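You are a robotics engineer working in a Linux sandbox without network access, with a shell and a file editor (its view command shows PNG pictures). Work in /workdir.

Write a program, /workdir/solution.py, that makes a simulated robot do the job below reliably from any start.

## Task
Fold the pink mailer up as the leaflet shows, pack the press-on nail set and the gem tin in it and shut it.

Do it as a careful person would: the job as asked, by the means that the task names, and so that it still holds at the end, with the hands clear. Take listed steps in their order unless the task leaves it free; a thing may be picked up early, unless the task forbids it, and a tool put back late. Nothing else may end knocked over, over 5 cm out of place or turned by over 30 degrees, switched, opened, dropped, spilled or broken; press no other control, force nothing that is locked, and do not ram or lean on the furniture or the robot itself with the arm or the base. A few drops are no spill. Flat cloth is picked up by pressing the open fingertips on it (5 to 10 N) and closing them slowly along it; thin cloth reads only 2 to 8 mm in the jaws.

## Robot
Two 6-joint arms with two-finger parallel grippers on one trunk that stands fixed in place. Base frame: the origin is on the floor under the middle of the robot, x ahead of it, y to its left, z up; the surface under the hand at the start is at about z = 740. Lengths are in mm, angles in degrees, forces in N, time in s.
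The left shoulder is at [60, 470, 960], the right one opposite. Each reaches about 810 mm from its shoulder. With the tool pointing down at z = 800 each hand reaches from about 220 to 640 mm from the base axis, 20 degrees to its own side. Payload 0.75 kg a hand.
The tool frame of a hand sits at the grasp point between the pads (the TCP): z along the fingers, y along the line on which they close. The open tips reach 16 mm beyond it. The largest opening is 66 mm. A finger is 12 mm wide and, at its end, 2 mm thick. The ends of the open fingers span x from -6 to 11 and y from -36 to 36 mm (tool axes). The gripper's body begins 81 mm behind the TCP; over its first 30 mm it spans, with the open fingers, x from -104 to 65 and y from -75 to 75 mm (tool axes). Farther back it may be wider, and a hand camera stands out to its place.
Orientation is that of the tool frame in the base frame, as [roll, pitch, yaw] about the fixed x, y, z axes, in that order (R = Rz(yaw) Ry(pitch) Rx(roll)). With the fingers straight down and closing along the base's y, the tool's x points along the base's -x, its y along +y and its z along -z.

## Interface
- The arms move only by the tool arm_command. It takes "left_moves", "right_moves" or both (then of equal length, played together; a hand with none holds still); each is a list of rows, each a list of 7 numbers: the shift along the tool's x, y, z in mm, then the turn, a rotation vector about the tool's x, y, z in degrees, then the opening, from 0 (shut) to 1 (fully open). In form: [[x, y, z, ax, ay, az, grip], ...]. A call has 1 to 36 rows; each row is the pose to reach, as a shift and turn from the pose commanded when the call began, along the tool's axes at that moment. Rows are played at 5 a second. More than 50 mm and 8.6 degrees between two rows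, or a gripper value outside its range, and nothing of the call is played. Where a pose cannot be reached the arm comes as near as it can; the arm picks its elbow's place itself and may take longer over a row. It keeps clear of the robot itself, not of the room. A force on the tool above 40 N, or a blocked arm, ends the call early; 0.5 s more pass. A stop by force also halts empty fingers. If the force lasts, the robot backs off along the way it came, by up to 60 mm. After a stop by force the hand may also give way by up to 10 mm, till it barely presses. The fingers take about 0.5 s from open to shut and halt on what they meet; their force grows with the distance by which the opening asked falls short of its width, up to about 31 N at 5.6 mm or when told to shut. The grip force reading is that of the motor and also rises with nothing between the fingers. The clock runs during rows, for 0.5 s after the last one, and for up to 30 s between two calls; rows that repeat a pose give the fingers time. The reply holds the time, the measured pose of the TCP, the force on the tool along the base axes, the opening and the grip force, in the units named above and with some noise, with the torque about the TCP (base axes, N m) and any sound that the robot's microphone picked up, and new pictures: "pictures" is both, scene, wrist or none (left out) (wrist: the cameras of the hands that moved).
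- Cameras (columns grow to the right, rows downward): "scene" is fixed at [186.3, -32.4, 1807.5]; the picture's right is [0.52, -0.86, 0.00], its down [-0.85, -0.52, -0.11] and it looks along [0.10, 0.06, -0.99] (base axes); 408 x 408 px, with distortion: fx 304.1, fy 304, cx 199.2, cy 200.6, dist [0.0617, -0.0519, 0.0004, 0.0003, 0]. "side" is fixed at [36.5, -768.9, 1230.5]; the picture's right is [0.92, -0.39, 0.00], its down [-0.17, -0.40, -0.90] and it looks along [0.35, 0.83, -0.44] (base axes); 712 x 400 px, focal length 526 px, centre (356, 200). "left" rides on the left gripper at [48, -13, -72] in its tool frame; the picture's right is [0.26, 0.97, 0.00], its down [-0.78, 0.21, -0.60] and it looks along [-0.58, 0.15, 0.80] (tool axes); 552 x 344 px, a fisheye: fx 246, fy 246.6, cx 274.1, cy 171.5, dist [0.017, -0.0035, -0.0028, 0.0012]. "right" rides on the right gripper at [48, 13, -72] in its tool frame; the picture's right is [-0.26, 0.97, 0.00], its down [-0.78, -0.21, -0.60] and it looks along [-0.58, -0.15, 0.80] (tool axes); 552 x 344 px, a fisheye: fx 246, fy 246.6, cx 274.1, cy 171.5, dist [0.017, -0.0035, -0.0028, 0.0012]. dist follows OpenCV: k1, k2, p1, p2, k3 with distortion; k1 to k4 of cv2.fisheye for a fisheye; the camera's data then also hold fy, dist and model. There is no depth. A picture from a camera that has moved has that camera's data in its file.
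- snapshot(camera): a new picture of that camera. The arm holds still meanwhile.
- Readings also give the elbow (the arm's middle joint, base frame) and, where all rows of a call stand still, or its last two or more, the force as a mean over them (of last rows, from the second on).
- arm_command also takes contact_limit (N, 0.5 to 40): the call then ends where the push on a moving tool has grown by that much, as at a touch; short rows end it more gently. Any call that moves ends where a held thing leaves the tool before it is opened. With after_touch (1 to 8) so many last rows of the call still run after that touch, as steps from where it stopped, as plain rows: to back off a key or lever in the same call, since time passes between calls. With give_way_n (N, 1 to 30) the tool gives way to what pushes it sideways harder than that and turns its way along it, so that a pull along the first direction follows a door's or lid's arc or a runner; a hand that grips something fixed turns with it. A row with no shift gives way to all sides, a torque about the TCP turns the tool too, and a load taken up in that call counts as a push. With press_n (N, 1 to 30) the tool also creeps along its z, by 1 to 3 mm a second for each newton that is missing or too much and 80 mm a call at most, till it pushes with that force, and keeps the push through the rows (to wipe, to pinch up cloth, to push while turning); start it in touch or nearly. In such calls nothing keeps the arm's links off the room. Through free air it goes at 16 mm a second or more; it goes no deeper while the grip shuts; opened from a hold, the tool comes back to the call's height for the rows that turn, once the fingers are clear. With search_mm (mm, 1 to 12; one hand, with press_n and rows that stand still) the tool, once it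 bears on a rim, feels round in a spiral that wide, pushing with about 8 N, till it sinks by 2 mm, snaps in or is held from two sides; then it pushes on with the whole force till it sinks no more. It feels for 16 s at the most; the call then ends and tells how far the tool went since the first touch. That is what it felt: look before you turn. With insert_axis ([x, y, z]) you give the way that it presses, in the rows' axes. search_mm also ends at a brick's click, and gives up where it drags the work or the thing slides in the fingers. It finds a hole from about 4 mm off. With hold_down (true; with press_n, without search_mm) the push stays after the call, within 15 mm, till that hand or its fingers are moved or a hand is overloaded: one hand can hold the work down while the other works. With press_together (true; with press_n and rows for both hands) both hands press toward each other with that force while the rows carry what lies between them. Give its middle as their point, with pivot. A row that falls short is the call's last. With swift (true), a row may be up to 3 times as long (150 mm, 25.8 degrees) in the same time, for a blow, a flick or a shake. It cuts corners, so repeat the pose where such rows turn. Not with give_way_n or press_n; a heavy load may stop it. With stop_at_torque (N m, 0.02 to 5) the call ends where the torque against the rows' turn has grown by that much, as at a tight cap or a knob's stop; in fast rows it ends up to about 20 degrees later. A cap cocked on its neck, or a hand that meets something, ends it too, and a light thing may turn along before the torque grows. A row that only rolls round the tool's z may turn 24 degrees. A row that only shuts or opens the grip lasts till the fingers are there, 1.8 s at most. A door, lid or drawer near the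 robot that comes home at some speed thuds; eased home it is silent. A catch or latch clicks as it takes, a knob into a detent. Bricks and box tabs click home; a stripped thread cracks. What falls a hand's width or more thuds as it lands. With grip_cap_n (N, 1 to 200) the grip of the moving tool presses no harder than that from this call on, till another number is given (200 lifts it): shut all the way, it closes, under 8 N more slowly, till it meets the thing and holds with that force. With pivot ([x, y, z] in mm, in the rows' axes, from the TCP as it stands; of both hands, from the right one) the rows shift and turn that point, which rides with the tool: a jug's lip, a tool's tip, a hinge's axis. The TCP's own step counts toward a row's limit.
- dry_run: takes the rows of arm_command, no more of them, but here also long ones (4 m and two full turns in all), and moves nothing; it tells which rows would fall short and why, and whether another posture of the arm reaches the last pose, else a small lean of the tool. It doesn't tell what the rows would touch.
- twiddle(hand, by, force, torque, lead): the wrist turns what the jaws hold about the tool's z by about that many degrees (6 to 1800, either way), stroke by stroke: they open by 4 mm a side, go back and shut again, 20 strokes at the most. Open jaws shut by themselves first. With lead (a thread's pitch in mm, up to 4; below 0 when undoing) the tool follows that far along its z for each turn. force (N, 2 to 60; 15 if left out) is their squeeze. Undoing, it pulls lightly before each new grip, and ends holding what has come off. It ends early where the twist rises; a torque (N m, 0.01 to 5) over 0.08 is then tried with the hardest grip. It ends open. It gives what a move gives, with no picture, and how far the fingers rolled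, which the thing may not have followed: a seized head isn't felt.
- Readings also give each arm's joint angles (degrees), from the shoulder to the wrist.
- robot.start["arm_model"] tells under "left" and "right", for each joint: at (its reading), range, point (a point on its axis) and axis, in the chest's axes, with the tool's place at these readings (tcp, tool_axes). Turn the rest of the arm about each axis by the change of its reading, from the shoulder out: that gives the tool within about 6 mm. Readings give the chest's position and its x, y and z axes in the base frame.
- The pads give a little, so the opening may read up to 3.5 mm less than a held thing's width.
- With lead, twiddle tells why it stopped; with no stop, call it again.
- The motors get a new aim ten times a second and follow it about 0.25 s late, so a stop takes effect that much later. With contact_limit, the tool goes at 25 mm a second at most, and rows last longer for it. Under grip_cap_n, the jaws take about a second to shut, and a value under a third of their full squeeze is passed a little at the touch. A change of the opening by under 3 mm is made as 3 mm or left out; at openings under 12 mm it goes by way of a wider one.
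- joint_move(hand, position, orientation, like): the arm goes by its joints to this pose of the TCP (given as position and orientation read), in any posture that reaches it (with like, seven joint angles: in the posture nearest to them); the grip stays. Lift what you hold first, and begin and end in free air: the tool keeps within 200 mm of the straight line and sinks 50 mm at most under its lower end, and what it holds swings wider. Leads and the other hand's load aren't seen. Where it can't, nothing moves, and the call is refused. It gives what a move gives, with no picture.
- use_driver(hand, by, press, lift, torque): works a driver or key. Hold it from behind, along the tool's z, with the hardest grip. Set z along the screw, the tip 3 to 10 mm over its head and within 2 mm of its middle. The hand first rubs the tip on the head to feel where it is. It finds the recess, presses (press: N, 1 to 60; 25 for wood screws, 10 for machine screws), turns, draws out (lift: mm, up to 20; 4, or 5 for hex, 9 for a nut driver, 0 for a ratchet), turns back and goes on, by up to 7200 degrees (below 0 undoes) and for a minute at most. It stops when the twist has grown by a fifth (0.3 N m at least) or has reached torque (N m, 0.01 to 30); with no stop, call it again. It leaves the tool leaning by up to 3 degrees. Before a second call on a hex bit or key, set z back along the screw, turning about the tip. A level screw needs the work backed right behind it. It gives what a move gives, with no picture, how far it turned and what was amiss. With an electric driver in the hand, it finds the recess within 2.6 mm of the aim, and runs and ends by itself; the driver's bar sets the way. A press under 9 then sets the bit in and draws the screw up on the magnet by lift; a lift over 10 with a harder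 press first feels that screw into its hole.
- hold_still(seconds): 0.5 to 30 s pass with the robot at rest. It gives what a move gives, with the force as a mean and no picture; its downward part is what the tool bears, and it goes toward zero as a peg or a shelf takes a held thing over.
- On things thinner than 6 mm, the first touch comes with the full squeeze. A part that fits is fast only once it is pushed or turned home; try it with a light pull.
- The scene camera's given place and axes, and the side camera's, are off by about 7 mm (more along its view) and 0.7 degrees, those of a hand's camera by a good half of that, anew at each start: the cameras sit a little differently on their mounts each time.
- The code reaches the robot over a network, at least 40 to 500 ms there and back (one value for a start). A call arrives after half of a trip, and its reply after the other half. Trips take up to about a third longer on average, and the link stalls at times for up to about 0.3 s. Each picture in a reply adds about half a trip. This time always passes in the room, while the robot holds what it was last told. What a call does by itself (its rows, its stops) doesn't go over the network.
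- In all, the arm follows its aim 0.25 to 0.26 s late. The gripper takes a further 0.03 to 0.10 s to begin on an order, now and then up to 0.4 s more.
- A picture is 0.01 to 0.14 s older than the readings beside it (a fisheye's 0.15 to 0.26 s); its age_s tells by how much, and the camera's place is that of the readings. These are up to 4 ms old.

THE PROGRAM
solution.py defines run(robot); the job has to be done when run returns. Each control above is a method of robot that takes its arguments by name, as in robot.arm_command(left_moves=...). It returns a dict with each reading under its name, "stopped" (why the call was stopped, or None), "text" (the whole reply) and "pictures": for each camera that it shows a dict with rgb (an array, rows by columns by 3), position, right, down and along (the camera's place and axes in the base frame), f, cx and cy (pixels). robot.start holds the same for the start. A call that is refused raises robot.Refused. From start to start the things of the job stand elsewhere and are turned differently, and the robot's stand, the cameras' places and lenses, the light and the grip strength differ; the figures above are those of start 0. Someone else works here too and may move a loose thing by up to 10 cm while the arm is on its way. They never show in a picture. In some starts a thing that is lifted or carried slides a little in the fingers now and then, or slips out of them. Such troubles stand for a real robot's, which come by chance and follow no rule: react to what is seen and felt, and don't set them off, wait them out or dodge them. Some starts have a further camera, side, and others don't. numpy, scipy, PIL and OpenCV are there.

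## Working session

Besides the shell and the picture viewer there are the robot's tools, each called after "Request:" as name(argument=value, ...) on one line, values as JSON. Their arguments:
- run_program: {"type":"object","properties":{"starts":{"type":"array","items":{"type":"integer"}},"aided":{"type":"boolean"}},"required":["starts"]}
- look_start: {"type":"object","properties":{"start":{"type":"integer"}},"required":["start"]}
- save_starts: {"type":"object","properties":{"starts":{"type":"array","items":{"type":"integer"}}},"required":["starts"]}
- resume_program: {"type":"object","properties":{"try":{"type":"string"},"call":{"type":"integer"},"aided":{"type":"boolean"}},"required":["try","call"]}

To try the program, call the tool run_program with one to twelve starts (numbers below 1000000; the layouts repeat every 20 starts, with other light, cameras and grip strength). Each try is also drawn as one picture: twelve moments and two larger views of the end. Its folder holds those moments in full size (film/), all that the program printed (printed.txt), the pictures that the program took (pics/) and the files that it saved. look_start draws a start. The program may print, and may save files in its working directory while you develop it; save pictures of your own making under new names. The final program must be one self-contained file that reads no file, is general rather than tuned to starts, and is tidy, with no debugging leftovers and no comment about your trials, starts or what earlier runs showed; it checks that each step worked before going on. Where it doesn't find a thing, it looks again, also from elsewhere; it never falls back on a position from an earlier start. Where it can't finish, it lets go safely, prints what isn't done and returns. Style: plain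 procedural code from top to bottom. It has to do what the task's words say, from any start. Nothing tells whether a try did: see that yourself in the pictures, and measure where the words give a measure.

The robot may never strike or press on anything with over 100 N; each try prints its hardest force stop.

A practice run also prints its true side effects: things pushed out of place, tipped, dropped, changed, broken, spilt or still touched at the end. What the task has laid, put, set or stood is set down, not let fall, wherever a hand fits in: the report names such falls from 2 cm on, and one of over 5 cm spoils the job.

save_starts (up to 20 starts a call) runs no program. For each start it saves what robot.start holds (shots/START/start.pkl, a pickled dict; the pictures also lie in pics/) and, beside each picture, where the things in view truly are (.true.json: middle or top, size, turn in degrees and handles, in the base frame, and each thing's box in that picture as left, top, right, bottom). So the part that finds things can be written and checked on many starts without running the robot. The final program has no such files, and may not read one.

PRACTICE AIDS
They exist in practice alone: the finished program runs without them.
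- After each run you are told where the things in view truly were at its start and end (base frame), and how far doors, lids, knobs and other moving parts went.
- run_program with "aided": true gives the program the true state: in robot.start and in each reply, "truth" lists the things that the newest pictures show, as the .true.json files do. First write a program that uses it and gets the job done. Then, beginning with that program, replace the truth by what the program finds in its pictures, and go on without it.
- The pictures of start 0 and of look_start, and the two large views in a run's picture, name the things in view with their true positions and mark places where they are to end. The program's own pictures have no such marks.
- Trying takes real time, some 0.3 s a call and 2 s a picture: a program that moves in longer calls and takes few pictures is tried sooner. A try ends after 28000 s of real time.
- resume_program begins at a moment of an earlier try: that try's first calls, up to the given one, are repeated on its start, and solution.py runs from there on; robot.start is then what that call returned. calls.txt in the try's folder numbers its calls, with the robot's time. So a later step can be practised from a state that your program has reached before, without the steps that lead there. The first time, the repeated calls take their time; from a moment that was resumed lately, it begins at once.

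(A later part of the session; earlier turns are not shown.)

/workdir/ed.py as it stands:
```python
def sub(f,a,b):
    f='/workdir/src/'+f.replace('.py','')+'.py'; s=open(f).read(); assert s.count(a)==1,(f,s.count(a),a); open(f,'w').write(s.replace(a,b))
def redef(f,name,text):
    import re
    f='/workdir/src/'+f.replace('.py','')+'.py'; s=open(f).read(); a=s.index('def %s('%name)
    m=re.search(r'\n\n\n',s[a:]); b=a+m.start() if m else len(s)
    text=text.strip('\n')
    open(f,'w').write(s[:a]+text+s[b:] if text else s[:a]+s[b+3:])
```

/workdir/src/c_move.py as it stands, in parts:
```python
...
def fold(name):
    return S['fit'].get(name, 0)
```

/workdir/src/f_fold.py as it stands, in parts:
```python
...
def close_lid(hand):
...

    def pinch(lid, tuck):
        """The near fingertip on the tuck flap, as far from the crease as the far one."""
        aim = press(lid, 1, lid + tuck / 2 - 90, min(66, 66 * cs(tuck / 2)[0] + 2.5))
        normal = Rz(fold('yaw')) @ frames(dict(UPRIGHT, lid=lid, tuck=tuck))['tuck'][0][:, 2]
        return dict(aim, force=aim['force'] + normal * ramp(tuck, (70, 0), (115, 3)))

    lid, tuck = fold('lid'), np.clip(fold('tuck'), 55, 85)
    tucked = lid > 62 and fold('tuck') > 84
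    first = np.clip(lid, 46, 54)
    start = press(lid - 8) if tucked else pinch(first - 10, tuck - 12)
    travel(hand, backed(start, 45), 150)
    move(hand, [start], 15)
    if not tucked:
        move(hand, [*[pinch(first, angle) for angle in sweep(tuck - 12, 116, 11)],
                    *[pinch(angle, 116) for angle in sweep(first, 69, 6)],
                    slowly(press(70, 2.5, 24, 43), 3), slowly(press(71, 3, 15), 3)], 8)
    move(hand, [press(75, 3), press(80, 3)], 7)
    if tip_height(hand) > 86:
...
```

Request:
resume_program(try="085_start2", call=430, aided=true)

```text
start 2: the program ran to its end; ended at 1403 s after 151 calls; force stops 0; side effects: none; picture: runs/092_start2/film.png
truly, at the start (base frame, mm): pink mailer middle [307.0, -19.0, 741.0], turned -78.0 degrees; press-on nail set middle [297.0, -291.0, 748.0], turned 38.0 degrees; pink mailer inside top [311.0, -18.0, 743.0], turned -78.0 degrees; gem tin middle [262.0, 343.0, 748.0], turned -75.0 degrees; pink mailer right wall top middle [337.0, -167.0, 741.0], turned to -0.0 degrees (shut 90.0, open 0.0); pink mailer right inner wall middle [344.0, -198.0, 741.0], turned to -0.0 degrees (shut 90.0, open 0.0); pink mailer right outer wall middle [331.0, -134.0, 741.0], turned to -0.0 degrees (shut 90.0, open 0.0); pink mailer right back ear middle [406.0, -108.0, 741.0], turned to 0.0 degrees (shut 90.0, open 0.0); pink mailer right lid wing middle [484.0, -83.0, 741.0], turned to 0.0 degrees (shut 90.0, open 0.0); pink mailer right front ear middle [250.0, -140.0, 741.0], turned to -0.0 degrees (shut 90.0, open 0.0); pink mailer left back ear middle [363.0, 102.0, 741.0], turned to 0.0 degrees (shut 90.0, open 0.0); pink mailer left wall top middle [276.0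, 129.0, 741.0], turned to -0.0 degrees (shut 90.0, open 0.0); pink mailer left outer wall middle [283.0, 97.0, 741.0], turned to -0.0 degrees (shut 90.0, open 0.0); pink mailer left inner wall middle [270.0, 160.0, 741.0], turned to -0.0 degrees (shut 90.0, open 0.0); pink mailer back wall middle [386.0, -2.0, 741.0], turned to -0.0 degrees (shut 90.0, open 0.0); pink mailer left lid wing middle [444.0, 110.0, 741.0], turned to 0.0 degrees (shut 90.0, open 0.0)
truly, at the end (base frame, mm): pink mailer middle [403.0, 2.0, 741.0], turned -90.0 degrees; press-on nail set middle [408.0, -35.0, 751.0], turned 180.0 degrees; pink mailer inside top [407.0, 2.0, 743.0], turned -90.0 degrees; gem tin middle [403.0, 38.0, 752.0], turned -149.0 degrees; purple towel middle [568.0, 564.0, 763.0], its own corners [[490.0, 628.0, 743.0], [562.0, 511.0, 742.0], [679.0, 507.0, 743.0], [534.0, 646.0, 751.0]], 25% lying open; pink mailer left wall top middle [403.0, 88.0, 800.0], turned to 94.1 degrees (shut 90.0, open 0.0); pink mailer right wall top middle [403.0, -83.0, 800.0], turned to 94.1 degrees (shut 90.0, open 0.0); pink mailer left outer wall middle [403.0, 91.0, 771.0], turned to 89.6 degrees (shut 90.0, open 0.0); pink mailer left front ear middle [373.0, 87.0, 770.0], turned to 90.0 degrees (shut 90.0, open 0.0); pink mailer left back ear middle [431.0, 87.0, 769.0], turned to 90.0 degrees (shut 90.0, open 0.0); pink mailer left inner wall middle [403.0, 84.0, 771.0], turned to 85.2 degrees (shut 90.0, open 0.0); pink mailer left lid wing middle [404.0, 79.0, 777.0], turned to 91.4 degrees (shut 90.0, open 0.0); pink mailer right outer wall middle [403.0, -86.0, 771.0], turned to 89.6 degrees (shut 90.0, open 0.0); pink mailer right front ear middle [373.0, -83.0, 770.0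], turned to 89.9 degrees (shut 90.0, open 0.0); pink mailer right back ear middle [431.0, -83.0, 769.0], turned to 89.9 degrees (shut 90.0, open 0.0); pink mailer right inner wall middle [403.0, -79.0, 771.0], turned to 85.2 degrees (shut 90.0, open 0.0)
truly, parts that move: pink mailer right wall top turns from 90 (shut) to 0 (open) degrees: -0 at the start, -0 to 99 on the way, 94.1 at the end; pink mailer right inner wall turns from 90 (shut) to 0 (open) degrees: -0 at the start, -0.4 to 110.3 on the way, 85.2 at the end; pink mailer right outer wall turns from 90 (shut) to 0 (open) degrees: -0 at the start, -0.1 to 90.7 on the way, 89.6 at the end; pink mailer right back ear turns from 90 (shut) to 0 (open) degrees: 0 at the start, -63.9 to 172 on the way, 89.9 at the end; pink mailer right lid wing turns from 90 (shut) to 0 (open) degrees: 0 at the start, -1.1 to 153.9 on the way, 90.5 at the end; pink mailer right front ear turns from 90 (shut) to 0 (open) degrees: -0 at the start, -57.4 to 169.7 on the way, 89.9 at the end; pink mailer left back ear turns from 90 (shut) to 0 (open) degrees: 0 at the start, -63.9 to 172 on the way, 90 at the end; pink mailer left wall top turns from 90 (shut) to 0 (open) degrees: -0 at the start, -0.1 to 98.9 on the way, 94.1 at the end
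The mailer is folded, packed and shut.
```

```bash
cd /workdir && ./lgl 092 | sed 's/ lwi=9. rwi=9.//' | head -90
```

```text
resume 085_start2 430
430 ## fold_tuck right t=1115
436 see sr (400 3 0)e(-0.5 -0.8 0.3) d0.01
438 w R(69 -7 231) e(-3 0 -4) F(-12 -13 -4) | f=90 b=90 | (400 4 742) 0.0 
440 w R(74 22 192) e(-1 -0 -3) F(-13 -13 -2) | f=90 b=90 | (400 4 741) 0.0 
442 w R(41 18 154) e(3 -4 -5) F(-0 3 6) | f=90 b=90 t=116 | (402 3 741) 0.0 
445 w R(5 6 246) e(-2 -1 -5) F(7 13 0) | f=90 b=90 t=69 | (401 3 742) 0.0 
449 see sr (401 2 0)e(0.0 -1.3 0.1) l=-1/-0 t=68/69 d0.02
454 see slr (401 2 0)e(0.2 -0.6 0.1) d0.01
454 ## fold_wing left t=1163
460 see sl (402 4 0)e(0.8 0.5 0.5) d0.01
463 w L(70 173 149) e(-2 -3 1) F(-7 3 2) | f=90 b=90 t=69 | (401 3 741) 0.0 
465 w L(73 106 106) e(-1 -2 -0) F(-7 4 4) | f=90 b=90 t=69 | (401 3 741) 0.0 
467 w L(47 46 107) e(1 2 0) F(-8 6 3) | f=90 b=90 t=68 lwi=155 | (401 3 741) 1.0 
470 w L(6 173 163) e(-2 -1 0) F(6 -5 -4) | f=90 b=90 t=68 lwi=91 | (401 3 741) 0.0 
473 see sl (402 4 0)e(0.5 1.4 0.5) l=-0/-1 lwi=95/91 d0.01
478 see slr (401 3 0)e(0.5 0.0 0.1) d0.01
478 ## fold_wing right t=1221
484 see sr (402 2 0)e(-0.5 -1.1 0.2) d0.02
487 w R(68 -173 147) e(-4 3 -1) F(-9 -3 3) | f=90 b=90 t=68 lwi=91 | (402 3 741) 0.0 
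489 w R(72 -106 105) e(-2 2 -1) F(-9 -5 4) | f=90 b=90 t=68 lwi=91 | (402 3 741) 0.0 
491 w R(46 -47 105) e(1 -3 -2) F(-9 -8 4) | f=90 b=90 t=68 lwi=91 rwi=153 | (401 3 742) 0.0 
494 w R(8 -174 164) e(0 0 1) F(7 4 -5) | f=90 b=90 t=68 | (401 3 741) 0.0 
497 see sr (402 1 -0)e(0.6 -1.6 -0.3) l=0/-1 rwi=94/91 d0.02
502 see slr (402 3 -0)e(-0.3 -0.4 -0.4) rwi=94/91 d0.01
502 ## shut right t=1280
507 see sr (402 2 -0)e(-0.5 -1.1 -0.2) rwi=94/91 d0.02
509 w R(73 -16 182) e(-2 3 4) F(9 8 3) | f=90 b=90 t=68 | (402 3 741) 0.0 
511 w R(70 0 135) e(1 0 -3) F(1 0 3) | f=90 b=90 t=68 | (402 3 741) 0.0 
513 w R(-16 -4 82) e(7 -4 1) F(3 -1 3) | f=90 b=91 l=72 t=68 | (402 3 741) 0.0 
516 w R(19 -17 162) e(2 -1 -2) F(6 8 -2) | f=90 b=91 l=42 t=68 | (402 3 741) 0.0 
519 see sr (402 1 -1)e(-0.1 -1.9 -0.5) l=43/42 rwi=94/91 d0.02
521 w R(3 -18 163) e(-2 1 -2) F(-15 -12 -0) | f=90 b=91 l=42 t=68 | (402 3 741) 0.0 
523 w R(-18 2 124) e(-4 2 -5) F(-3 -3 3) | f=90 b=91 l=42 t=68 | (402 3 741) 0.0 
525 w R(-24 -0 111) e(-0 -0 -6) F(12 13 -1) | f=90 b=91 l=48 t=68 | (402 3 741) 0.0 
527 w R(-24 -0 108) e(-1 -0 -6) F(13 13 -2) | f=90 b=91 l=49 t=68 | (402 3 741) 0.0 
529 w R(-26 0 104) e(-4 0 -7) F(9 13 -2) | f=90 b=91 l=51 t=70 | (402 3 741) 0.0 
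531 w R(-24 0 102) e(-4 0 -7) F(9 12 0) | f=90 b=91 l=53 t=77 | (402 3 741) 0.0 
533 w R(-22 0 101) e(-4 0 -6) F(7 10 0) | f=90 b=90 l=53 t=87 | (402 3 741) 0.0 
535 w R(-19 0 99) e(-3 0 -6) F(7 13 0) | f=90 b=90 l=53 t=99 | (402 3 741) 0.0 
537 w R(-15 -0 100) e(-2 -0 -4) F(6 12 -0) | f=90 b=89 l=53 t=110 | (402 3 741) 0.0 
539 w R(-15 -0 100) e(-2 -0 -4) F(7 12 0) | f=90 b=89 l=53 t=110 | (402 3 741) 0.0 
541 w R(-19 -0 93) e(-2 -0 -4) F(5 12 -1) | f=90 b=89 l=59 t=110 | (402 3 741) 0.0 
543 w R(-22 -0 87) e(-1 -0 -3) F(3 13 -1) | f=90 b=89 l=64 t=110 | (402 3 741) 0.0 
545 w R(-24 -0 82) e(-1 -0 -1) F(2 9 0) | f=90 b=89 l=68 t=110 | (402 3 741) 0.0 
547 w R(-25 -0 76) e(-0 -0 1) F(-2 2 4) | f=90 b=89 l=73 t=111 | (402 3 741) 0.0 
549 w R(-29 -3 74) e(1 -3 -3) F(-4 -10 2) | f=90 b=89 l=71 t=102 | (402 3 741) 0.0 
551 w R(-39 -4 73) e(3 -4 -3) F(-4 -10 4) | f=90 b=89 l=70 t=103 | (402 3 741) 0.0 
553 w R(-42 -4 61) e(1 -4 -8) F(7 8 1) | f=90 b=89 l=78 t=100 | (402 3 741) 0.0 
555 w R(-42 -4 60) e(3 -4 -3) F(3 3 6) | f=90 b=89 l=79 t=99 | (402 3 741) 0.0 
557 w R(-42 -4 54) e(3 -4 -3) F(2 1 6) | f=90 b=89 l=84 t=95 | (402 3 741) 0.0 
559 w R(-43 -4 50) e(3 -4 -1) F(3 2 6) | f=89 b=89 l=88 t=92 | (402 3 741) 0.0 
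561 w R(-43 -4 46) e(3 -4 -4) F(-1 -3 14) | f=89 b=89 l=92 t=88 | (402 3 741) 0.0 
564 w R(-43 -4 46) e(3 -4 -4) F(1 2 2) | f=89 b=89 l=92 t=88 | (402 3 741) 0.0 
566 w R(-57 -3 66) e(-1 -3 -5) F(6 11 -4) | f=89 b=89 l=92 t=88 | (402 2 741) 0.0 
568 w R(-56 -61 108) e(-0 -1 -2) F(5 10 -3) | f=89 b=89 l=92 t=88 | (402 2 741) 0.0 
573 see slr (403 2 -0)e(0.8 -0.2 -0.3) l=93/92 t=83/88 lwi=92/91 rwi=104/90 d0.01
PRINT The mailer is folded, packed and shut.
575 end | f=89 b=89 l=92 t=88 | (402 2 741) 0.0 
581 crept | f=89 b=91 l=91 t=88 | (403 2 741) 0.0 
91.2
```

```bash
cd /workdir && python3 - <<'EOF'
from ed import *
sub('f_fold',"""    tucked = lid > 62 and fold('tuck') > 84
    first = np.clip(lid, 46, 54)
""","""    tucked, first = lid > 64, np.clip(lid, 43, 53)
""")
EOF
./mk; python3 -c "import solution"; rm -rf src_bak_092; cp -r src src_bak_092
```

```text
(no output)
```

Request:
run_program(starts=[0,8,9,10,11,12,14,15], aided=true)

```text
start 0: the program ran to its end; ended at 1446 s after 561 calls; force stops 0; side effects: none; picture: runs/093_start0/film.png
truly, at the start (base frame, mm): pink mailer middle [415.0, 143.0, 741.0], turned -91.0 degrees; press-on nail set middle [307.0, -295.0, 748.0], turned -49.0 degrees; pink mailer inside top [419.0, 143.0, 743.0], turned -91.0 degrees; gem tin middle [323.0, 345.0, 748.0], turned -101.0 degrees; pink mailer left inner wall middle [417.0, 326.0, 741.0], turned to -0.0 degrees (shut 90.0, open 0.0); pink mailer left wall top middle [417.0, 294.0, 741.0], turned to -0.0 degrees (shut 90.0, open 0.0); pink mailer left outer wall middle [416.0, 261.0, 741.0], turned to -0.0 degrees (shut 90.0, open 0.0); pink mailer left front ear middle [337.0, 251.0, 741.0], turned to -0.0 degrees (shut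 90.0, open 0.0); pink mailer left back ear middle [496.0, 249.0, 741.0], turned to 0.0 degrees (shut 90.0, open 0.0); pink mailer front wall middle [334.0, 144.0, 741.0], turned to 0.0 degrees (shut 90.0, open 0.0); pink mailer right front ear middle [333.0, 37.0, 741.0], turned to -0.0 degrees (shut 90.0, open 0.0); pink mailer left lid wing middle [577.0, 239.0, 741.0], turned to 0.0 degrees (shut 90.0, open 0.0); pink mailer back wall middle [496.0, 142.0, 741.0], turned to -0.0 degrees (shut 90.0, open 0.0); pink mailer right inner wall middle [412.0, -40.0, 741.0], turned to -0.0 degrees (shut 90.0, open 0.0); pink mailer right wall top middle [412.0, -8.0, 741.0], turned to -0.0 degrees (shut 90.0, open 0.0); pink mailer right outer wall middle [413.0, 25.0, 741.0], turned to -0.0 degrees (shut 90.0, open 0.0)
truly, at the end (base frame, mm): pink mailer middle [390.0, 167.0, 742.0], turned -143.0 degrees; press-on nail set middle [353.0, 134.0, 751.0], turned -53.0 degrees; pink mailer inside top [392.0, 164.0, 743.0], turned -143.0 degrees; gem tin middle [379.0, 185.0, 751.0], turned -175.0 degrees; pink mailer left wall top middle [458.0, 218.0, 800.0], turned to 94.9 degrees (shut 90.0, open 0.0); pink mailer left front ear middle [441.0, 241.0, 770.0], turned to 89.8 degrees (shut 90.0, open 0.0); pink mailer left lid wing middle [452.0, 212.0, 777.0], turned to 90.8 degrees (shut 90.0, open 0.0); pink mailer left outer wall middle [461.0, 220.0, 771.0], turned to 89.6 degrees (shut 90.0, open 0.0); pink mailer left inner wall middle [455.0, 215.0, 771.0], turned to 84.4 degrees (shut 90.0, open 0.0); pink mailer front wall middle [359.0, 209.0, 771.0], turned to 89.3 degrees (shut 90.0, open 0.0); pink mailer tuck flap middle [361.0, 206.0, 770.0], turned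 to 88.1 degrees (shut 90.0, open 0.0); pink mailer lid middle [390.0, 166.0, 798.0], turned to 91.5 degrees (shut 90.0, open 0.0); pink mailer left back ear middle [475.0, 195.0, 769.0], turned to 90.0 degrees (shut 90.0, open 0.0); pink mailer back wall middle [420.0, 126.0, 771.0], turned to 91.0 degrees (shut 90.0, open 0.0); pink mailer right wall top middle [322.0, 116.0, 800.0], turned to 93.8 degrees (shut 90.0, open 0.0); pink mailer right front ear middle [304.0, 140.0, 770.0], turned to 90.0 degrees (shut 90.0, open 0.0)
truly, parts that move: pink mailer left inner wall turns from 90 (shut) to 0 (open) degrees: -0 at the start, -0.2 to 110.9 on the way, 84.4 at the end; pink mailer left wall top turns from 90 (shut) to 0 (open) degrees: -0 at the start, -0.3 to 99.3 on the way, 94.9 at the end; pink mailer left outer wall turns from 90 (shut) to 0 (open) degrees: -0 at the start, -0 to 90.7 on the way, 89.6 at the end; pink mailer left front ear turns from 90 (shut) to 0 (open) degrees: -0 at the start, -57.4 to 172 on the way, 89.8 at the end; pink mailer left back ear turns from 90 (shut) to 0 (open) degrees: 0 at the start, -68.5 to 172 on the way, 90 at the end; pink mailer front wall turns from 90 (shut) to 0 (open) degrees: 0 at the start, 0 to 154.5 on the way, 89.3 at the end; pink mailer right front ear turns from 90 (shut) to 0 (open) degrees: -0 at the start, -57.4 to 169.6 on the way, 90 at the end; pink mailer left lid wing turns from 90 (shut) to 0 (open) degrees: 0 at the start, 0 to 154.2 on the way, 90.8 at the end
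The mailer is folded, packed and shut.

start 8: the program ran to its end; ended at 1309 s after 497 calls; force stops 0; side effects: none; picture: runs/093_start8/film.png
truly, at the start (base frame, mm): pink mailer middle [395.0, -107.0, 741.0], turned -124.0 degrees; press-on nail set middle [346.0, -364.0, 748.0], turned 51.0 degrees; pink mailer inside top [399.0, -109.0, 743.0], turned -124.0 degrees; gem tin middle [283.0, 250.0, 748.0], turned -82.0 degrees; pink mailer right lid wing middle [473.0, -278.0, 741.0], turned to 0.0 degrees (shut 90.0, open 0.0); pink mailer right back ear middle [401.0, -240.0, 741.0], turned to 0.0 degrees (shut 90.0, open 0.0); pink mailer right inner wall middle [293.0, -258.0, 741.0], turned to -0.0 degrees (shut 90.0, open 0.0); pink mailer right wall top middle [311.0, -232.0, 741.0], turned to -0.0 degrees (shut 90.0, open 0.0); pink mailer right outer wall middle [329.0, -205.0, 741.0], turned to -0.0 degrees (shut 90.0, open 0.0); pink mailer lid middle [528.0, -197.0, 741.0], turned to -0.0 degrees (shut 90.0, open 0.0); pink mailer back wall middle [462.0, -152.0, 741.0], turned to -0.0 degrees (shut 90.0, open 0.0); pink mailer tuck flap middle [591.0, -239.0, 741.0], turned to -0.0 degrees (shut 90.0, open 0.0); pink mailer left front ear middle [389.0, 27.0, 741.0], turned to -0.0 degrees (shut 90.0, open 0.0); pink mailer front wall middle [328.0, -62.0, 741.0], turned to 0.0 degrees (shut 90.0, open 0.0); pink mailer right front ear middle [269.0, -151.0, 741.0], turned to -0.0 degrees (shut 90.0, open 0.0); pink mailer left outer wall middle [461.0, -9.0, 741.0], turned to -0.0 degrees (shut 90.0, open 0.0)
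truly, at the end (base frame, mm): pink mailer middle [381.0, 172.0, 742.0], turned -141.0 degrees; press-on nail set middle [343.0, 140.0, 751.0], turned 129.0 degrees; pink mailer inside top [383.0, 168.0, 743.0], turned -141.0 degrees; gem tin middle [368.0, 190.0, 751.0], turned -142.0 degrees; pink mailer left wall top middle [447.0, 225.0, 800.0], turned to 94.9 degrees (shut 90.0, open 0.0); pink mailer left front ear middle [429.0, 247.0, 770.0], turned to 89.8 degrees (shut 90.0, open 0.0); pink mailer left outer wall middle [450.0, 227.0, 771.0], turned to 89.6 degrees (shut 90.0, open 0.0); pink mailer left lid wing middle [441.0, 218.0, 777.0], turned to 91.4 degrees (shut 90.0, open 0.0); pink mailer left inner wall middle [444.0, 222.0, 771.0], turned to 84.4 degrees (shut 90.0, open 0.0); pink mailer front wall middle [348.0, 212.0, 771.0], turned to 89.3 degrees (shut 90.0, open 0.0); pink mailer tuck flap middle [350.0, 210.0, 770.0], turned to 88.1 degrees (shut 90.0, open 0.0); pink mailer lid middle [381.0, 171.0, 798.0], turned to 91.5 degrees (shut 90.0, open 0.0); pink mailer left back ear middle [465.0, 202.0, 769.0], turned to 89.9 degrees (shut 90.0, open 0.0); purple towel middle [618.0, 464.0, 763.0], its own corners [[540.0, 528.0, 743.0], [612.0, 411.0, 742.0], [729.0, 407.0, 743.0], [584.0, 546.0, 751.0]], 25% lying open; pink mailer back wall middle [412.0, 132.0, 771.0], turned to 91.0 degrees (shut 90.0, open 0.0); pink mailer right wall top middle [314.0, 118.0, 800.0], turned to 93.8 degrees (shut 90.0, open 0.0)
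truly, parts that move: pink mailer right lid wing turns from 90 (shut) to 0 (open) degrees: 0 at the start, -0.7 to 153 on the way, 89 at the end; pink mailer right back ear turns from 90 (shut) to 0 (open) degrees: 0 at the start, -63.7 to 172 on the way, 89.9 at the end; pink mailer right inner wall turns from 90 (shut) to 0 (open) degrees: -0 at the start, -0 to 107.9 on the way, 85 at the end; pink mailer right wall top turns from 90 (shut) to 0 (open) degrees: -0 at the start, -0.1 to 98.2 on the way, 93.8 at the end; pink mailer right outer wall turns from 90 (shut) to 0 (open) degrees: -0 at the start, -0.1 to 90.7 on the way, 89.6 at the end; pink mailer lid turns from 90 (shut) to 0 (open) degrees: -0 at the start, -11.6 to 91.5 on the way, 91.5 at the end; pink mailer back wall turns from 90 (shut) to 0 (open) degrees: -0 at the start, -0 to 157.9 on the way, 91 at the end; pink mailer tuck flap turns from 90 (shut) to 0 (open) degrees: -0 at the start, -0 to 119.8 on the way, 88.1 at the end
The mailer is folded, packed and shut.

start 9: the program ran to its end; ended at 1436 s after 540 calls; force stops 0; side effects: none; picture: runs/093_start9/film.png
truly, at the start (base frame, mm): pink mailer middle [345.0, 79.0, 741.0], turned -94.0 degrees; press-on nail set middle [322.0, -203.0, 748.0], turned -110.0 degrees; pink mailer inside top [349.0, 79.0, 743.0], turned -94.0 degrees; gem tin middle [309.0, 400.0, 748.0], turned -125.0 degrees; pink mailer right outer wall middle [337.0, -39.0, 741.0], turned to -0.0 degrees (shut 90.0, open 0.0); pink mailer right wall top middle [335.0, -71.0, 741.0], turned to -0.0 degrees (shut 90.0, open 0.0); pink mailer right inner wall middle [333.0, -103.0, 741.0], turned to -0.0 degrees (shut 90.0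, open 0.0); pink mailer right back ear middle [417.0, -34.0, 741.0], turned to 0.0 degrees (shut 90.0, open 0.0); pink mailer right front ear middle [258.0, -22.0, 741.0], turned to -0.0 degrees (shut 90.0, open 0.0); pink mailer back wall middle [426.0, 73.0, 741.0], turned to -0.0 degrees (shut 90.0, open 0.0); pink mailer front wall middle [265.0, 85.0, 741.0], turned to 0.0 degrees (shut 90.0, open 0.0); pink mailer right lid wing middle [499.0, -30.0, 741.0], turned to 0.0 degrees (shut 90.0, open 0.0); pink mailer left wall top middle [356.0, 230.0, 741.0], turned to -0.0 degrees (shut 90.0, open 0.0); pink mailer left outer wall middle [354.0, 197.0, 741.0], turned to -0.0 degrees (shut 90.0, open 0.0); pink mailer left inner wall middle [358.0, 262.0, 741.0], turned to -0.0 degrees (shut 90.0, open 0.0); pink mailer lid middle [505.0, 68.0, 741.0], turned to -0.0 degrees (shut 90.0, open 0.0)
truly, at the end (base frame, mm): pink mailer middle [386.0, 151.0, 741.0], turned -102.0 degrees; press-on nail set middle [381.0, 102.0, 751.0], turned -12.0 degrees; pink mailer inside top [390.0, 150.0, 743.0], turned -102.0 degrees; gem tin middle [387.0, 153.0, 751.0], turned 175.0 degrees; pink mailer left wall top middle [404.0, 234.0, 800.0], turned to 94.7 degrees (shut 90.0, open 0.0); pink mailer left outer wall middle [405.0, 237.0, 771.0], turned to 89.6 degrees (shut 90.0, open 0.0); pink mailer left front ear middle [375.0, 240.0, 770.0], turned to 89.4 degrees (shut 90.0, open 0.0); pink mailer left lid wing middle [403.0, 225.0, 777.0], turned to 91.8 degrees (shut 90.0, open 0.0); pink mailer left inner wall middle [403.0, 231.0, 771.0], turned to 84.6 degrees (shut 90.0, open 0.0); pink mailer left back ear middle [432.0, 228.0, 769.0], turned to 89.5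 degrees (shut 90.0, open 0.0); pink mailer lid middle [386.0, 151.0, 798.0], turned to 91.5 degrees (shut 90.0, open 0.0); pink mailer front wall middle [335.0, 162.0, 771.0], turned to 89.3 degrees (shut 90.0, open 0.0); pink mailer tuck flap middle [338.0, 161.0, 770.0], turned to 88.1 degrees (shut 90.0, open 0.0); pink mailer back wall middle [436.0, 140.0, 771.0], turned to 91.1 degrees (shut 90.0, open 0.0); pink mailer right wall top middle [368.0, 68.0, 800.0], turned to 94.1 degrees (shut 90.0, open 0.0); pink mailer right lid wing middle [371.0, 75.0, 777.0], turned to 89.0 degrees (shut 90.0, open 0.0)
truly, parts that move: pink mailer right outer wall turns from 90 (shut) to 0 (open) degrees: -0 at the start, -0.1 to 90.6 on the way, 89.6 at the end; pink mailer right wall top turns from 90 (shut) to 0 (open) degrees: -0 at the start, -0 to 98.7 on the way, 94.1 at the end; pink mailer right inner wall turns from 90 (shut) to 0 (open) degrees: -0 at the start, -0 to 109.7 on the way, 85.1 at the end; pink mailer right back ear turns from 90 (shut) to 0 (open) degrees: 0 at the start, -68.2 to 172 on the way, 90 at the end; pink mailer right front ear turns from 90 (shut) to 0 (open) degrees: -0 at the start, -51.9 to 165.7 on the way, 89.8 at the end; pink mailer back wall turns from 90 (shut) to 0 (open) degrees: -0 at the start, -0 to 159.3 on the way, 91.1 at the end; pink mailer front wall turns from 90 (shut) to 0 (open) degrees: 0 at the start, 0 to 152.9 on the way, 89.3 at the end; pink mailer right lid wing turns from 90 (shut) to 0 (open) degrees: 0 at the start, -0.9 to 154.2 on the way, 89 at the end
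The mailer is folded, packed and shut.

start 10: the program ran to its end; ended at 1430 s after 529 calls; force stops 0; side effects: none; picture: runs/093_start10/film.png
truly, at the start (base frame, mm): pink mailer middle [386.0, 30.0, 741.0], turned -68.0 degrees; press-on nail set middle [334.0, -214.0, 748.0], turned 19.0 degrees; pink mailer inside top [389.0, 32.0, 743.0], turned -68.0 degrees; gem tin middle [364.0, 359.0, 748.0], turned -113.0 degrees; pink mailer right front ear middle [352.0, -99.0, 741.0], turned to -0.0 degrees (shut 90.0, open 0.0); pink mailer left back ear middle [419.0, 160.0, 741.0], turned to 0.0 degrees (shut 90.0, open 0.0); pink mailer left wall top middle [329.0, 170.0, 741.0], turned to -0.0 degrees (shut 90.0, open 0.0); pink mailer left outer wall middle [341.0, 140.0, 741.0], turned to -0.0 degrees (shut 90.0, open 0.0); pink mailer left inner wall middle [317.0, 200.0, 741.0], turned to -0.0 degrees (shut 90.0, open 0.0); pink mailer front wall middle [311.0, 0.0, 741.0], turned to 0.0 degrees (shut 90.0, open 0.0); pink mailer right outer wall middle [430.0, -79.0, 741.0], turned to -0.0 degrees (shut 90.0, open 0.0); pink mailer right wall top middle [442.0, -110.0, 741.0], turned to -0.0 degrees (shut 90.0, open 0.0); pink mailer left lid wing middle [498.0, 182.0, 741.0], turned to 0.0 degrees (shut 90.0, open 0.0); pink mailer right inner wall middle [454.0, -139.0, 741.0], turned to -0.0 degrees (shut 90.0, open 0.0); pink mailer left front ear middle [272.0, 100.0, 741.0], turned to -0.0 degrees (shut 90.0, open 0.0); pink mailer back wall middle [461.0, 61.0, 741.0], turned to -0.0 degrees (shut 90.0, open 0.0)
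truly, at the end (base frame, mm): pink mailer middle [391.0, 169.0, 742.0], turned -144.0 degrees; press-on nail set middle [354.0, 137.0, 751.0], turned 126.0 degrees; pink mailer inside top [394.0, 166.0, 743.0], turned -144.0 degrees; gem tin middle [381.0, 188.0, 751.0], turned 166.0 degrees; pink mailer left wall top middle [460.0, 219.0, 800.0], turned to 94.8 degrees (shut 90.0, open 0.0); pink mailer left front ear middle [443.0, 243.0, 770.0], turned to 89.8 degrees (shut 90.0, open 0.0); pink mailer left lid wing middle [454.0, 214.0, 777.0], turned to 89.4 degrees (shut 90.0, open 0.0); pink mailer left outer wall middle [463.0, 221.0, 771.0], turned to 89.6 degrees (shut 90.0, open 0.0); pink mailer left inner wall middle [457.0, 217.0, 771.0], turned to 84.5 degrees (shut 90.0, open 0.0); pink mailer front wall middle [361.0, 211.0, 771.0], turned to 89.4 degrees (shut 90.0, open 0.0); pink mailer tuck flap middle [363.0, 209.0, 770.0], turned to 88.1 degrees (shut 90.0, open 0.0); pink mailer lid middle [392.0, 169.0, 798.0], turned to 91.5 degrees (shut 90.0, open 0.0); pink mailer left back ear middle [477.0, 196.0, 769.0], turned to 89.9 degrees (shut 90.0, open 0.0); pink mailer back wall middle [421.0, 128.0, 771.0], turned to 91.0 degrees (shut 90.0, open 0.0); pink mailer right wall top middle [323.0, 119.0, 800.0], turned to 93.9 degrees (shut 90.0, open 0.0); pink mailer right front ear middle [305.0, 143.0, 770.0], turned to 89.4 degrees (shut 90.0, open 0.0)
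truly, parts that move: pink mailer right front ear turns from 90 (shut) to 0 (open) degrees: -0 at the start, -50.1 to 170 on the way, 89.4 at the end; pink mailer left back ear turns from 90 (shut) to 0 (open) degrees: 0 at the start, -68.8 to 172 on the way, 89.9 at the end; pink mailer left wall top turns from 90 (shut) to 0 (open) degrees: -0 at the start, -0 to 98.8 on the way, 94.8 at the end; pink mailer left outer wall turns from 90 (shut) to 0 (open) degrees: -0 at the start, -0 to 90.7 on the way, 89.6 at the end; pink mailer left inner wall turns from 90 (shut) to 0 (open) degrees: -0 at the start, -1.6 to 110.3 on the way, 84.5 at the end; pink mailer front wall turns from 90 (shut) to 0 (open) degrees: 0 at the start, 0 to 152.4 on the way, 89.4 at the end; pink mailer right outer wall turns from 90 (shut) to 0 (open) degrees: -0 at the start, -0.1 to 90.7 on the way, 89.5 at the end; pink mailer right wall top turns from 90 (shut) to 0 (open) degrees: -0 at the start, -0 to 98.9 on the way, 93.9 at the end
The mailer is folded, packed and shut.

start 11: the program ran to its end; ended at 1384 s after 529 calls; force stops 0; side effects: none; picture: runs/093_start11/film.png
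truly, at the start (base frame, mm): pink mailer middle [355.0, -54.0, 741.0], turned -56.0 degrees; press-on nail set middle [300.0, -265.0, 748.0], turned 140.0 degrees; pink mailer inside top [358.0, -52.0, 743.0], turned -56.0 degrees; gem tin middle [278.0, 295.0, 748.0], turned -71.0 degrees; pink mailer left back ear middle [361.0, 79.0, 741.0], turned to 0.0 degrees (shut 90.0, open 0.0); pink mailer left inner wall middle [252.0, 97.0, 741.0], turned to -0.0 degrees (shut 90.0, open 0.0); pink mailer left wall top middle [270.0, 70.0, 741.0], turned to -0.0 degrees (shut 90.0, open 0.0); pink mailer left outer wall middle [289.0, 43.0, 741.0], turned to -0.0 degrees (shut 90.0, open 0.0); pink mailer left lid wing middle [433.0, 117.0, 741.0], turned to 0.0 degrees (shut 90.0, open 0.0); pink mailer right front ear middle [349.0, -188.0, 741.0], turned to -0.0 degrees (shut 90.0, open 0.0); pink mailer right outer wall middle [421.0, -152.0, 741.0], turned to -0.0 degrees (shut 90.0, open 0.0); pink mailer right wall top middle [440.0, -179.0, 741.0], turned to -0.0 degrees (shut 90.0, open 0.0); pink mailer right inner wall middle [458.0, -206.0, 741.0], turned to -0.0 degrees (shut 90.0, open 0.0); pink mailer back wall middle [422.0, -9.0, 741.0], turned to -0.0 degrees (shut 90.0, open 0.0); pink mailer left front ear middle [229.0, -10.0, 741.0], turned to -0.0 degrees (shut 90.0, open 0.0); pink mailer front wall middle [288.0, -100.0, 741.0], turned to 0.0 degrees (shut 90.0, open 0.0)
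truly, at the end (base frame, mm): pink mailer middle [397.0, -4.0, 741.0], turned -92.0 degrees; press-on nail set middle [401.0, -41.0, 751.0], turned 178.0 degrees; pink mailer inside top [401.0, -4.0, 743.0], turned -92.0 degrees; gem tin middle [400.0, 30.0, 752.0], turned -150.0 degrees; purple towel middle [618.0, 514.0, 763.0], its own corners [[540.0, 578.0, 743.0], [612.0, 461.0, 742.0], [729.0, 457.0, 743.0], [583.0, 596.0, 751.0]], 25% lying open; pink mailer right wall top middle [394.0, -89.0, 800.0], turned to 94.3 degrees (shut 90.0, open 0.0); pink mailer left wall top middle [400.0, 81.0, 800.0], turned to 94.3 degrees (shut 90.0, open 0.0); pink mailer right outer wall middle [394.0, -93.0, 771.0], turned to 89.6 degrees (shut 90.0, open 0.0); pink mailer left outer wall middle [400.0, 84.0, 771.0], turned to 89.6 degrees (shut 90.0, open 0.0); pink mailer right back ear middle [422.0, -90.0, 769.0], turned to 89.9 degrees (shut 90.0, open 0.0); pink mailer right inner wall middle [394.0, -86.0, 771.0], turned to 85.0 degrees (shut 90.0, open 0.0); pink mailer right front ear middle [364.0, -88.0, 770.0], turned to 89.9 degrees (shut 90.0, open 0.0); pink mailer right lid wing middle [395.0, -81.0, 777.0], turned to 90.7 degrees (shut 90.0, open 0.0); pink mailer left front ear middle [371.0, 82.0, 770.0], turned to 90.0 degrees (shut 90.0, open 0.0); pink mailer left back ear middle [428.0, 79.0, 769.0], turned to 90.0 degrees (shut 90.0, open 0.0); pink mailer left inner wall middle [400.0, 77.0, 771.0], turned to 85.0 degrees (shut 90.0, open 0.0)
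truly, parts that move: pink mailer left back ear turns from 90 (shut) to 0 (open) degrees: 0 at the start, -66.8 to 172 on the way, 90 at the end; pink mailer left inner wall turns from 90 (shut) to 0 (open) degrees: -0 at the start, -1.3 to 111.3 on the way, 85 at the end; pink mailer left wall top turns from 90 (shut) to 0 (open) degrees: -0 at the start, -0.1 to 98.8 on the way, 94.3 at the end; pink mailer left outer wall turns from 90 (shut) to 0 (open) degrees: -0 at the start, -0.1 to 90.7 on the way, 89.6 at the end; pink mailer left lid wing turns from 90 (shut) to 0 (open) degrees: 0 at the start, -0.1 to 154.4 on the way, 89 at the end; pink mailer right front ear turns from 90 (shut) to 0 (open) degrees: -0 at the start, -50.4 to 168.3 on the way, 89.9 at the end; pink mailer right outer wall turns from 90 (shut) to 0 (open) degrees: -0 at the start, -0 to 90.6 on the way, 89.6 at the end; pink mailer right wall top turns from 90 (shut) to 0 (open) degrees: -0 at the start, -0 to 98.9 on the way, 94.3 at the end
The mailer is folded, packed and shut.

start 12: the program ran to its end; ended at 1425 s after 516 calls; force stops 0; side effects: none; picture: runs/093_start12/film.png
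truly, at the start (base frame, mm): pink mailer middle [371.0, 172.0, 741.0], turned -110.0 degrees; press-on nail set middle [337.0, -208.0, 748.0], turned 53.0 degrees; pink mailer inside top [375.0, 171.0, 743.0], turned -110.0 degrees; gem tin middle [346.0, 419.0, 748.0], turned -129.0 degrees; pink mailer right inner wall middle [310.0, 0.0, 741.0], turned to -0.0 degrees (shut 90.0, open 0.0); pink mailer right wall top middle [320.0, 30.0, 741.0], turned to -0.0 degrees (shut 90.0, open 0.0); pink mailer right outer wall middle [331.0, 61.0, 741.0], turned to -0.0 degrees (shut 90.0, open 0.0); pink mailer right front ear middle [260.0, 98.0, 741.0], turned to -0.0 degrees (shut 90.0, open 0.0); pink mailer right back ear middle [410.0, 44.0, 741.0], turned to 0.0 degrees (shut 90.0, open 0.0); pink mailer left inner wall middle [433.0, 344.0, 741.0], turned to -0.0 degrees (shut 90.0, open 0.0); pink mailer left wall top middle [423.0, 314.0, 741.0], turned to -0.0 degrees (shut 90.0, open 0.0); pink mailer left front ear middle [333.0, 300.0, 741.0], turned to -0.0 degrees (shut 90.0, open 0.0); pink mailer left outer wall middle [411.0, 283.0, 741.0], turned to -0.0 degrees (shut 90.0, open 0.0); pink mailer front wall middle [296.0, 199.0, 741.0], turned to 0.0 degrees (shut 90.0, open 0.0); pink mailer right lid wing middle [489.0, 25.0, 741.0], turned to 0.0 degrees (shut 90.0, open 0.0); pink mailer left back ear middle [483.0, 246.0, 741.0], turned to 0.0 degrees (shut 90.0, open 0.0)
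truly, at the end (base frame, mm): pink mailer middle [412.0, 1.0, 741.0], turned -90.0 degrees; press-on nail set middle [417.0, -31.0, 751.0], turned -180.0 degrees; pink mailer inside top [416.0, 1.0, 743.0], turned -90.0 degrees; gem tin middle [412.0, 39.0, 752.0], turned 172.0 degrees; pink mailer right wall top middle [412.0, -84.0, 800.0], turned to 94.0 degrees (shut 90.0, open 0.0); pink mailer left wall top middle [411.0, 86.0, 800.0], turned to 94.0 degrees (shut 90.0, open 0.0); pink mailer right outer wall middle [412.0, -88.0, 771.0], turned to 89.6 degrees (shut 90.0, open 0.0); pink mailer left outer wall middle [411.0, 89.0, 771.0], turned to 89.6 degrees (shut 90.0, open 0.0); pink mailer left front ear middle [382.0, 86.0, 770.0], turned to 89.9 degrees (shut 90.0, open 0.0); pink mailer right inner wall middle [412.0, -80.0, 771.0], turned to 85.3 degrees (shut 90.0, open 0.0); pink mailer right back ear middle [440.0, -84.0, 769.0], turned to 89.9 degrees (shut 90.0, open 0.0); pink mailer left inner wall middle [411.0, 82.0, 771.0], turned to 85.3 degrees (shut 90.0, open 0.0); pink mailer left back ear middle [440.0, 86.0, 769.0], turned to 89.9 degrees (shut 90.0, open 0.0); pink mailer right lid wing middle [413.0, -76.0, 777.0], turned to 90.1 degrees (shut 90.0, open 0.0); pink mailer left lid wing middle [413.0, 78.0, 777.0], turned to 90.0 degrees (shut 90.0, open 0.0); purple towel middle [668.0, 614.0, 763.0], its own corners [[590.0, 678.0, 743.0], [662.0, 561.0, 742.0], [779.0, 557.0, 743.0], [634.0, 696.0, 751.0]], 25% lying open
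truly, parts that move: pink mailer right inner wall turns from 90 (shut) to 0 (open) degrees: -0 at the start, -0 to 109.5 on the way, 85.3 at the end; pink mailer right wall top turns from 90 (shut) to 0 (open) degrees: -0 at the start, -0.1 to 98.9 on the way, 94 at the end; pink mailer right outer wall turns from 90 (shut) to 0 (open) degrees: -0 at the start, -0.1 to 90.7 on the way, 89.6 at the end; pink mailer right front ear turns from 90 (shut) to 0 (open) degrees: -0 at the start, -61.1 to 169.8 on the way, 90 at the end; pink mailer right back ear turns from 90 (shut) to 0 (open) degrees: 0 at the start, -69.6 to 172 on the way, 89.9 at the end; pink mailer left inner wall turns from 90 (shut) to 0 (open) degrees: -0 at the start, -0.4 to 110.6 on the way, 85.3 at the end; pink mailer left wall top turns from 90 (shut) to 0 (open) degrees: -0 at the start, -0.5 to 98.2 on the way, 94 at the end; pink mailer left front ear turns from 90 (shut) to 0 (open) degrees: -0 at the start, -61.1 to 172 on the way, 89.9 at the end
The mailer is folded, packed and shut.

start 14: the program ran to its end; ended at 1388 s after 514 calls; force stops 0; side effects: none; picture: runs/093_start14/film.png
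truly, at the start (base frame, mm): pink mailer middle [386.0, 74.0, 741.0], turned -113.0 degrees; press-on nail set middle [327.0, -246.0, 748.0], turned -45.0 degrees; pink mailer inside top [390.0, 73.0, 743.0], turned -113.0 degrees; gem tin middle [391.0, 351.0, 748.0], turned -118.0 degrees; pink mailer right wall top middle [328.0, -65.0, 741.0], turned to -0.0 degrees (shut 90.0, open 0.0); pink mailer right inner wall middle [316.0, -95.0, 741.0], turned to -0.0 degrees (shut 90.0, open 0.0); pink mailer right outer wall middle [341.0, -35.0, 741.0], turned to -0.0 degrees (shut 90.0, open 0.0); pink mailer right back ear middle [418.0, -56.0, 741.0], turned to 0.0 degrees (shut 90.0, open 0.0); pink mailer left inner wall middle [456.0, 243.0, 741.0], turned to -0.0 degrees (shut 90.0, open 0.0); pink mailer right front ear middle [271.0, 5.0, 741.0], turned to -0.0 degrees (shut 90.0, open 0.0); pink mailer left wall top middle [444.0, 213.0, 741.0], turned to -0.0 degrees (shut 90.0, open 0.0); pink mailer right lid wing middle [497.0, -78.0, 741.0], turned to 0.0 degrees (shut 90.0, open 0.0); pink mailer left front ear middle [354.0, 204.0, 741.0], turned to -0.0 degrees (shut 90.0, open 0.0); pink mailer left outer wall middle [431.0, 183.0, 741.0], turned to -0.0 degrees (shut 90.0, open 0.0); pink mailer back wall middle [461.0, 43.0, 741.0], turned to -0.0 degrees (shut 90.0, open 0.0); pink mailer front wall middle [311.0, 105.0, 741.0], turned to 0.0 degrees (shut 90.0, open 0.0)
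truly, at the end (base frame, mm): pink mailer middle [243.0, 48.0, 741.0], turned -92.0 degrees; press-on nail set middle [237.0, 10.0, 751.0], turned -2.0 degrees; pink mailer inside top [247.0, 48.0, 743.0], turned -92.0 degrees; gem tin middle [218.0, 83.0, 752.0], turned -162.0 degrees; pink mailer left lid wing middle [268.0, 125.0, 847.0], turned to 89.6 degrees (shut 90.0, open 0.0); pink mailer left wall top middle [246.0, 134.0, 800.0], turned to 94.1 degrees (shut 90.0, open 0.0); pink mailer left back ear middle [274.0, 133.0, 769.0], turned to 90.0 degrees (shut 90.0, open 0.0); pink mailer left outer wall middle [246.0, 137.0, 771.0], turned to 89.6 degrees (shut 90.0, open 0.0); pink mailer left inner wall middle [246.0, 130.0, 771.0], turned to 85.2 degrees (shut 90.0, open 0.0); purple towel middle [668.0, 564.0, 763.0], its own corners [[590.0, 628.0, 743.0], [662.0, 511.0, 742.0], [779.0, 507.0, 743.0], [634.0, 646.0, 751.0]], 25% lying open; pink mailer left front ear middle [217.0, 134.0, 769.0], turned to 89.9 degrees (shut 90.0, open 0.0); pink mailer lid middle [287.0, 47.0, 850.0], turned to 7.2 degrees (shut 90.0, open 0.0); pink mailer tuck flap middle [255.0, 48.0, 905.0], turned to 68.2 degrees (shut 90.0, open 0.0); pink mailer right lid wing middle [263.0, -29.0, 847.0], turned to 90.7 degrees (shut 90.0, open 0.0); pink mailer back wall middle [294.0, 47.0, 771.0], turned to 90.9 degrees (shut 90.0, open 0.0); pink mailer right wall top middle [241.0, -37.0, 800.0], turned to 94.2 degrees (shut 90.0, open 0.0)
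truly, parts that move: pink mailer right wall top turns from 90 (shut) to 0 (open) degrees: -0 at the start, -0.1 to 98.9 on the way, 94.2 at the end; pink mailer right inner wall turns from 90 (shut) to 0 (open) degrees: -0 at the start, -0 to 109.1 on the way, 85.1 at the end; pink mailer right outer wall turns from 90 (shut) to 0 (open) degrees: -0 at the start, -0 to 90.6 on the way, 89.6 at the end; pink mailer right back ear turns from 90 (shut) to 0 (open) degrees: 0 at the start, -68.2 to 172 on the way, 90 at the end; pink mailer left inner wall turns from 90 (shut) to 0 (open) degrees: -0 at the start, -0.4 to 111.4 on the way, 85.2 at the end; pink mailer right front ear turns from 90 (shut) to 0 (open) degrees: -0 at the start, -58.2 to 164.5 on the way, 89.9 at the end; pink mailer left wall top turns from 90 (shut) to 0 (open) degrees: -0 at the start, -0.4 to 98.3 on the way, 94.1 at the end; pink mailer right lid wing turns from 90 (shut) to 0 (open) degrees: 0 at the start, -1.2 to 158.1 on the way, 90.7 at the end
The job is not finished: the lid does not bend.

start 15: the program ran to its end; ended at 1315 s after 507 calls; force stops 0; side effects: none; picture: runs/093_start15/film.png
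truly, at the start (base frame, mm): pink mailer middle [355.0, -55.0, 741.0], turned -87.0 degrees; press-on nail set middle [301.0, -394.0, 748.0], turned -100.0 degrees; pink mailer inside top [359.0, -55.0, 743.0], turned -87.0 degrees; gem tin middle [324.0, 247.0, 748.0], turned -60.0 degrees; pink mailer left outer wall middle [349.0, 63.0, 741.0], turned to -0.0 degrees (shut 90.0, open 0.0); pink mailer left wall top middle [347.0, 96.0, 741.0], turned to -0.0 degrees (shut 90.0, open 0.0); pink mailer left front ear middle [270.0, 48.0, 741.0], turned to -0.0 degrees (shut 90.0, open 0.0); pink mailer left inner wall middle [345.0, 128.0, 741.0], turned to -0.0 degrees (shut 90.0, open 0.0); pink mailer left back ear middle [429.0, 56.0, 741.0], turned to 0.0 degrees (shut 90.0, open 0.0); pink mailer right inner wall middle [364.0, -237.0, 741.0], turned to -0.0 degrees (shut 90.0, open 0.0); pink mailer front wall middle [274.0, -59.0, 741.0], turned to 0.0 degrees (shut 90.0, open 0.0); pink mailer back wall middle [436.0, -51.0, 741.0], turned to -0.0 degrees (shut 90.0, open 0.0); pink mailer right wall top middle [362.0, -206.0, 741.0], turned to -0.0 degrees (shut 90.0, open 0.0); pink mailer right outer wall middle [361.0, -173.0, 741.0], turned to -0.0 degrees (shut 90.0, open 0.0); pink mailer left lid wing middle [510.0, 52.0, 741.0], turned to 0.0 degrees (shut 90.0, open 0.0); pink mailer right back ear middle [440.0, -158.0, 741.0], turned to 0.0 degrees (shut 90.0, open 0.0)
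truly, at the end (base frame, mm): pink mailer middle [376.0, 170.0, 742.0], turned -144.0 degrees; press-on nail set middle [339.0, 138.0, 751.0], turned -53.0 degrees; pink mailer inside top [378.0, 166.0, 743.0], turned -144.0 degrees; gem tin middle [365.0, 189.0, 752.0], turned -140.0 degrees; pink mailer left wall top middle [445.0, 220.0, 800.0], turned to 94.9 degrees (shut 90.0, open 0.0); pink mailer left front ear middle [427.0, 243.0, 770.0], turned to 89.7 degrees (shut 90.0, open 0.0); pink mailer left outer wall middle [447.0, 222.0, 771.0], turned to 89.6 degrees (shut 90.0, open 0.0); pink mailer left lid wing middle [439.0, 214.0, 777.0], turned to 89.9 degrees (shut 90.0, open 0.0); pink mailer left inner wall middle [442.0, 218.0, 771.0], turned to 84.4 degrees (shut 90.0, open 0.0); pink mailer front wall middle [345.0, 212.0, 771.0], turned to 89.3 degrees (shut 90.0, open 0.0); pink mailer tuck flap middle [347.0, 209.0, 770.0], turned to 88.1 degrees (shut 90.0, open 0.0); pink mailer lid middle [376.0, 169.0, 798.0], turned to 91.5 degrees (shut 90.0, open 0.0); pink mailer left back ear middle [461.0, 197.0, 769.0], turned to 89.9 degrees (shut 90.0, open 0.0); purple towel middle [618.0, 464.0, 763.0], its own corners [[540.0, 528.0, 743.0], [612.0, 411.0, 742.0], [729.0, 407.0, 743.0], [584.0, 546.0, 751.0]], 25% lying open; pink mailer back wall middle [406.0, 128.0, 771.0], turned to 91.0 degrees (shut 90.0, open 0.0); pink mailer right wall top middle [307.0, 119.0, 800.0], turned to 93.6 degrees (shut 90.0, open 0.0)
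truly, parts that move: pink mailer left outer wall turns from 90 (shut) to 0 (open) degrees: -0 at the start, -0 to 90.7 on the way, 89.6 at the end; pink mailer left wall top turns from 90 (shut) to 0 (open) degrees: -0 at the start, -0 to 98.9 on the way, 94.9 at the end; pink mailer left front ear turns from 90 (shut) to 0 (open) degrees: -0 at the start, -51.9 to 172 on the way, 89.7 at the end; pink mailer left inner wall turns from 90 (shut) to 0 (open) degrees: -0 at the start, -0.7 to 110.1 on the way, 84.4 at the end; pink mailer left back ear turns from 90 (shut) to 0 (open) degrees: 0 at the start, -65.5 to 172 on the way, 89.9 at the end; pink mailer right inner wall turns from 90 (shut) to 0 (open) degrees: -0 at the start, -0 to 110.9 on the way, 85.3 at the end; pink mailer front wall turns from 90 (shut) to 0 (open) degrees: 0 at the start, 0 to 152.9 on the way, 89.3 at the end; pink mailer back wall turns from 90 (shut) to 0 (open) degrees: -0 at the start, -0 to 158.5 on the way, 91 at the end
The mailer is folded, packed and shut.
```

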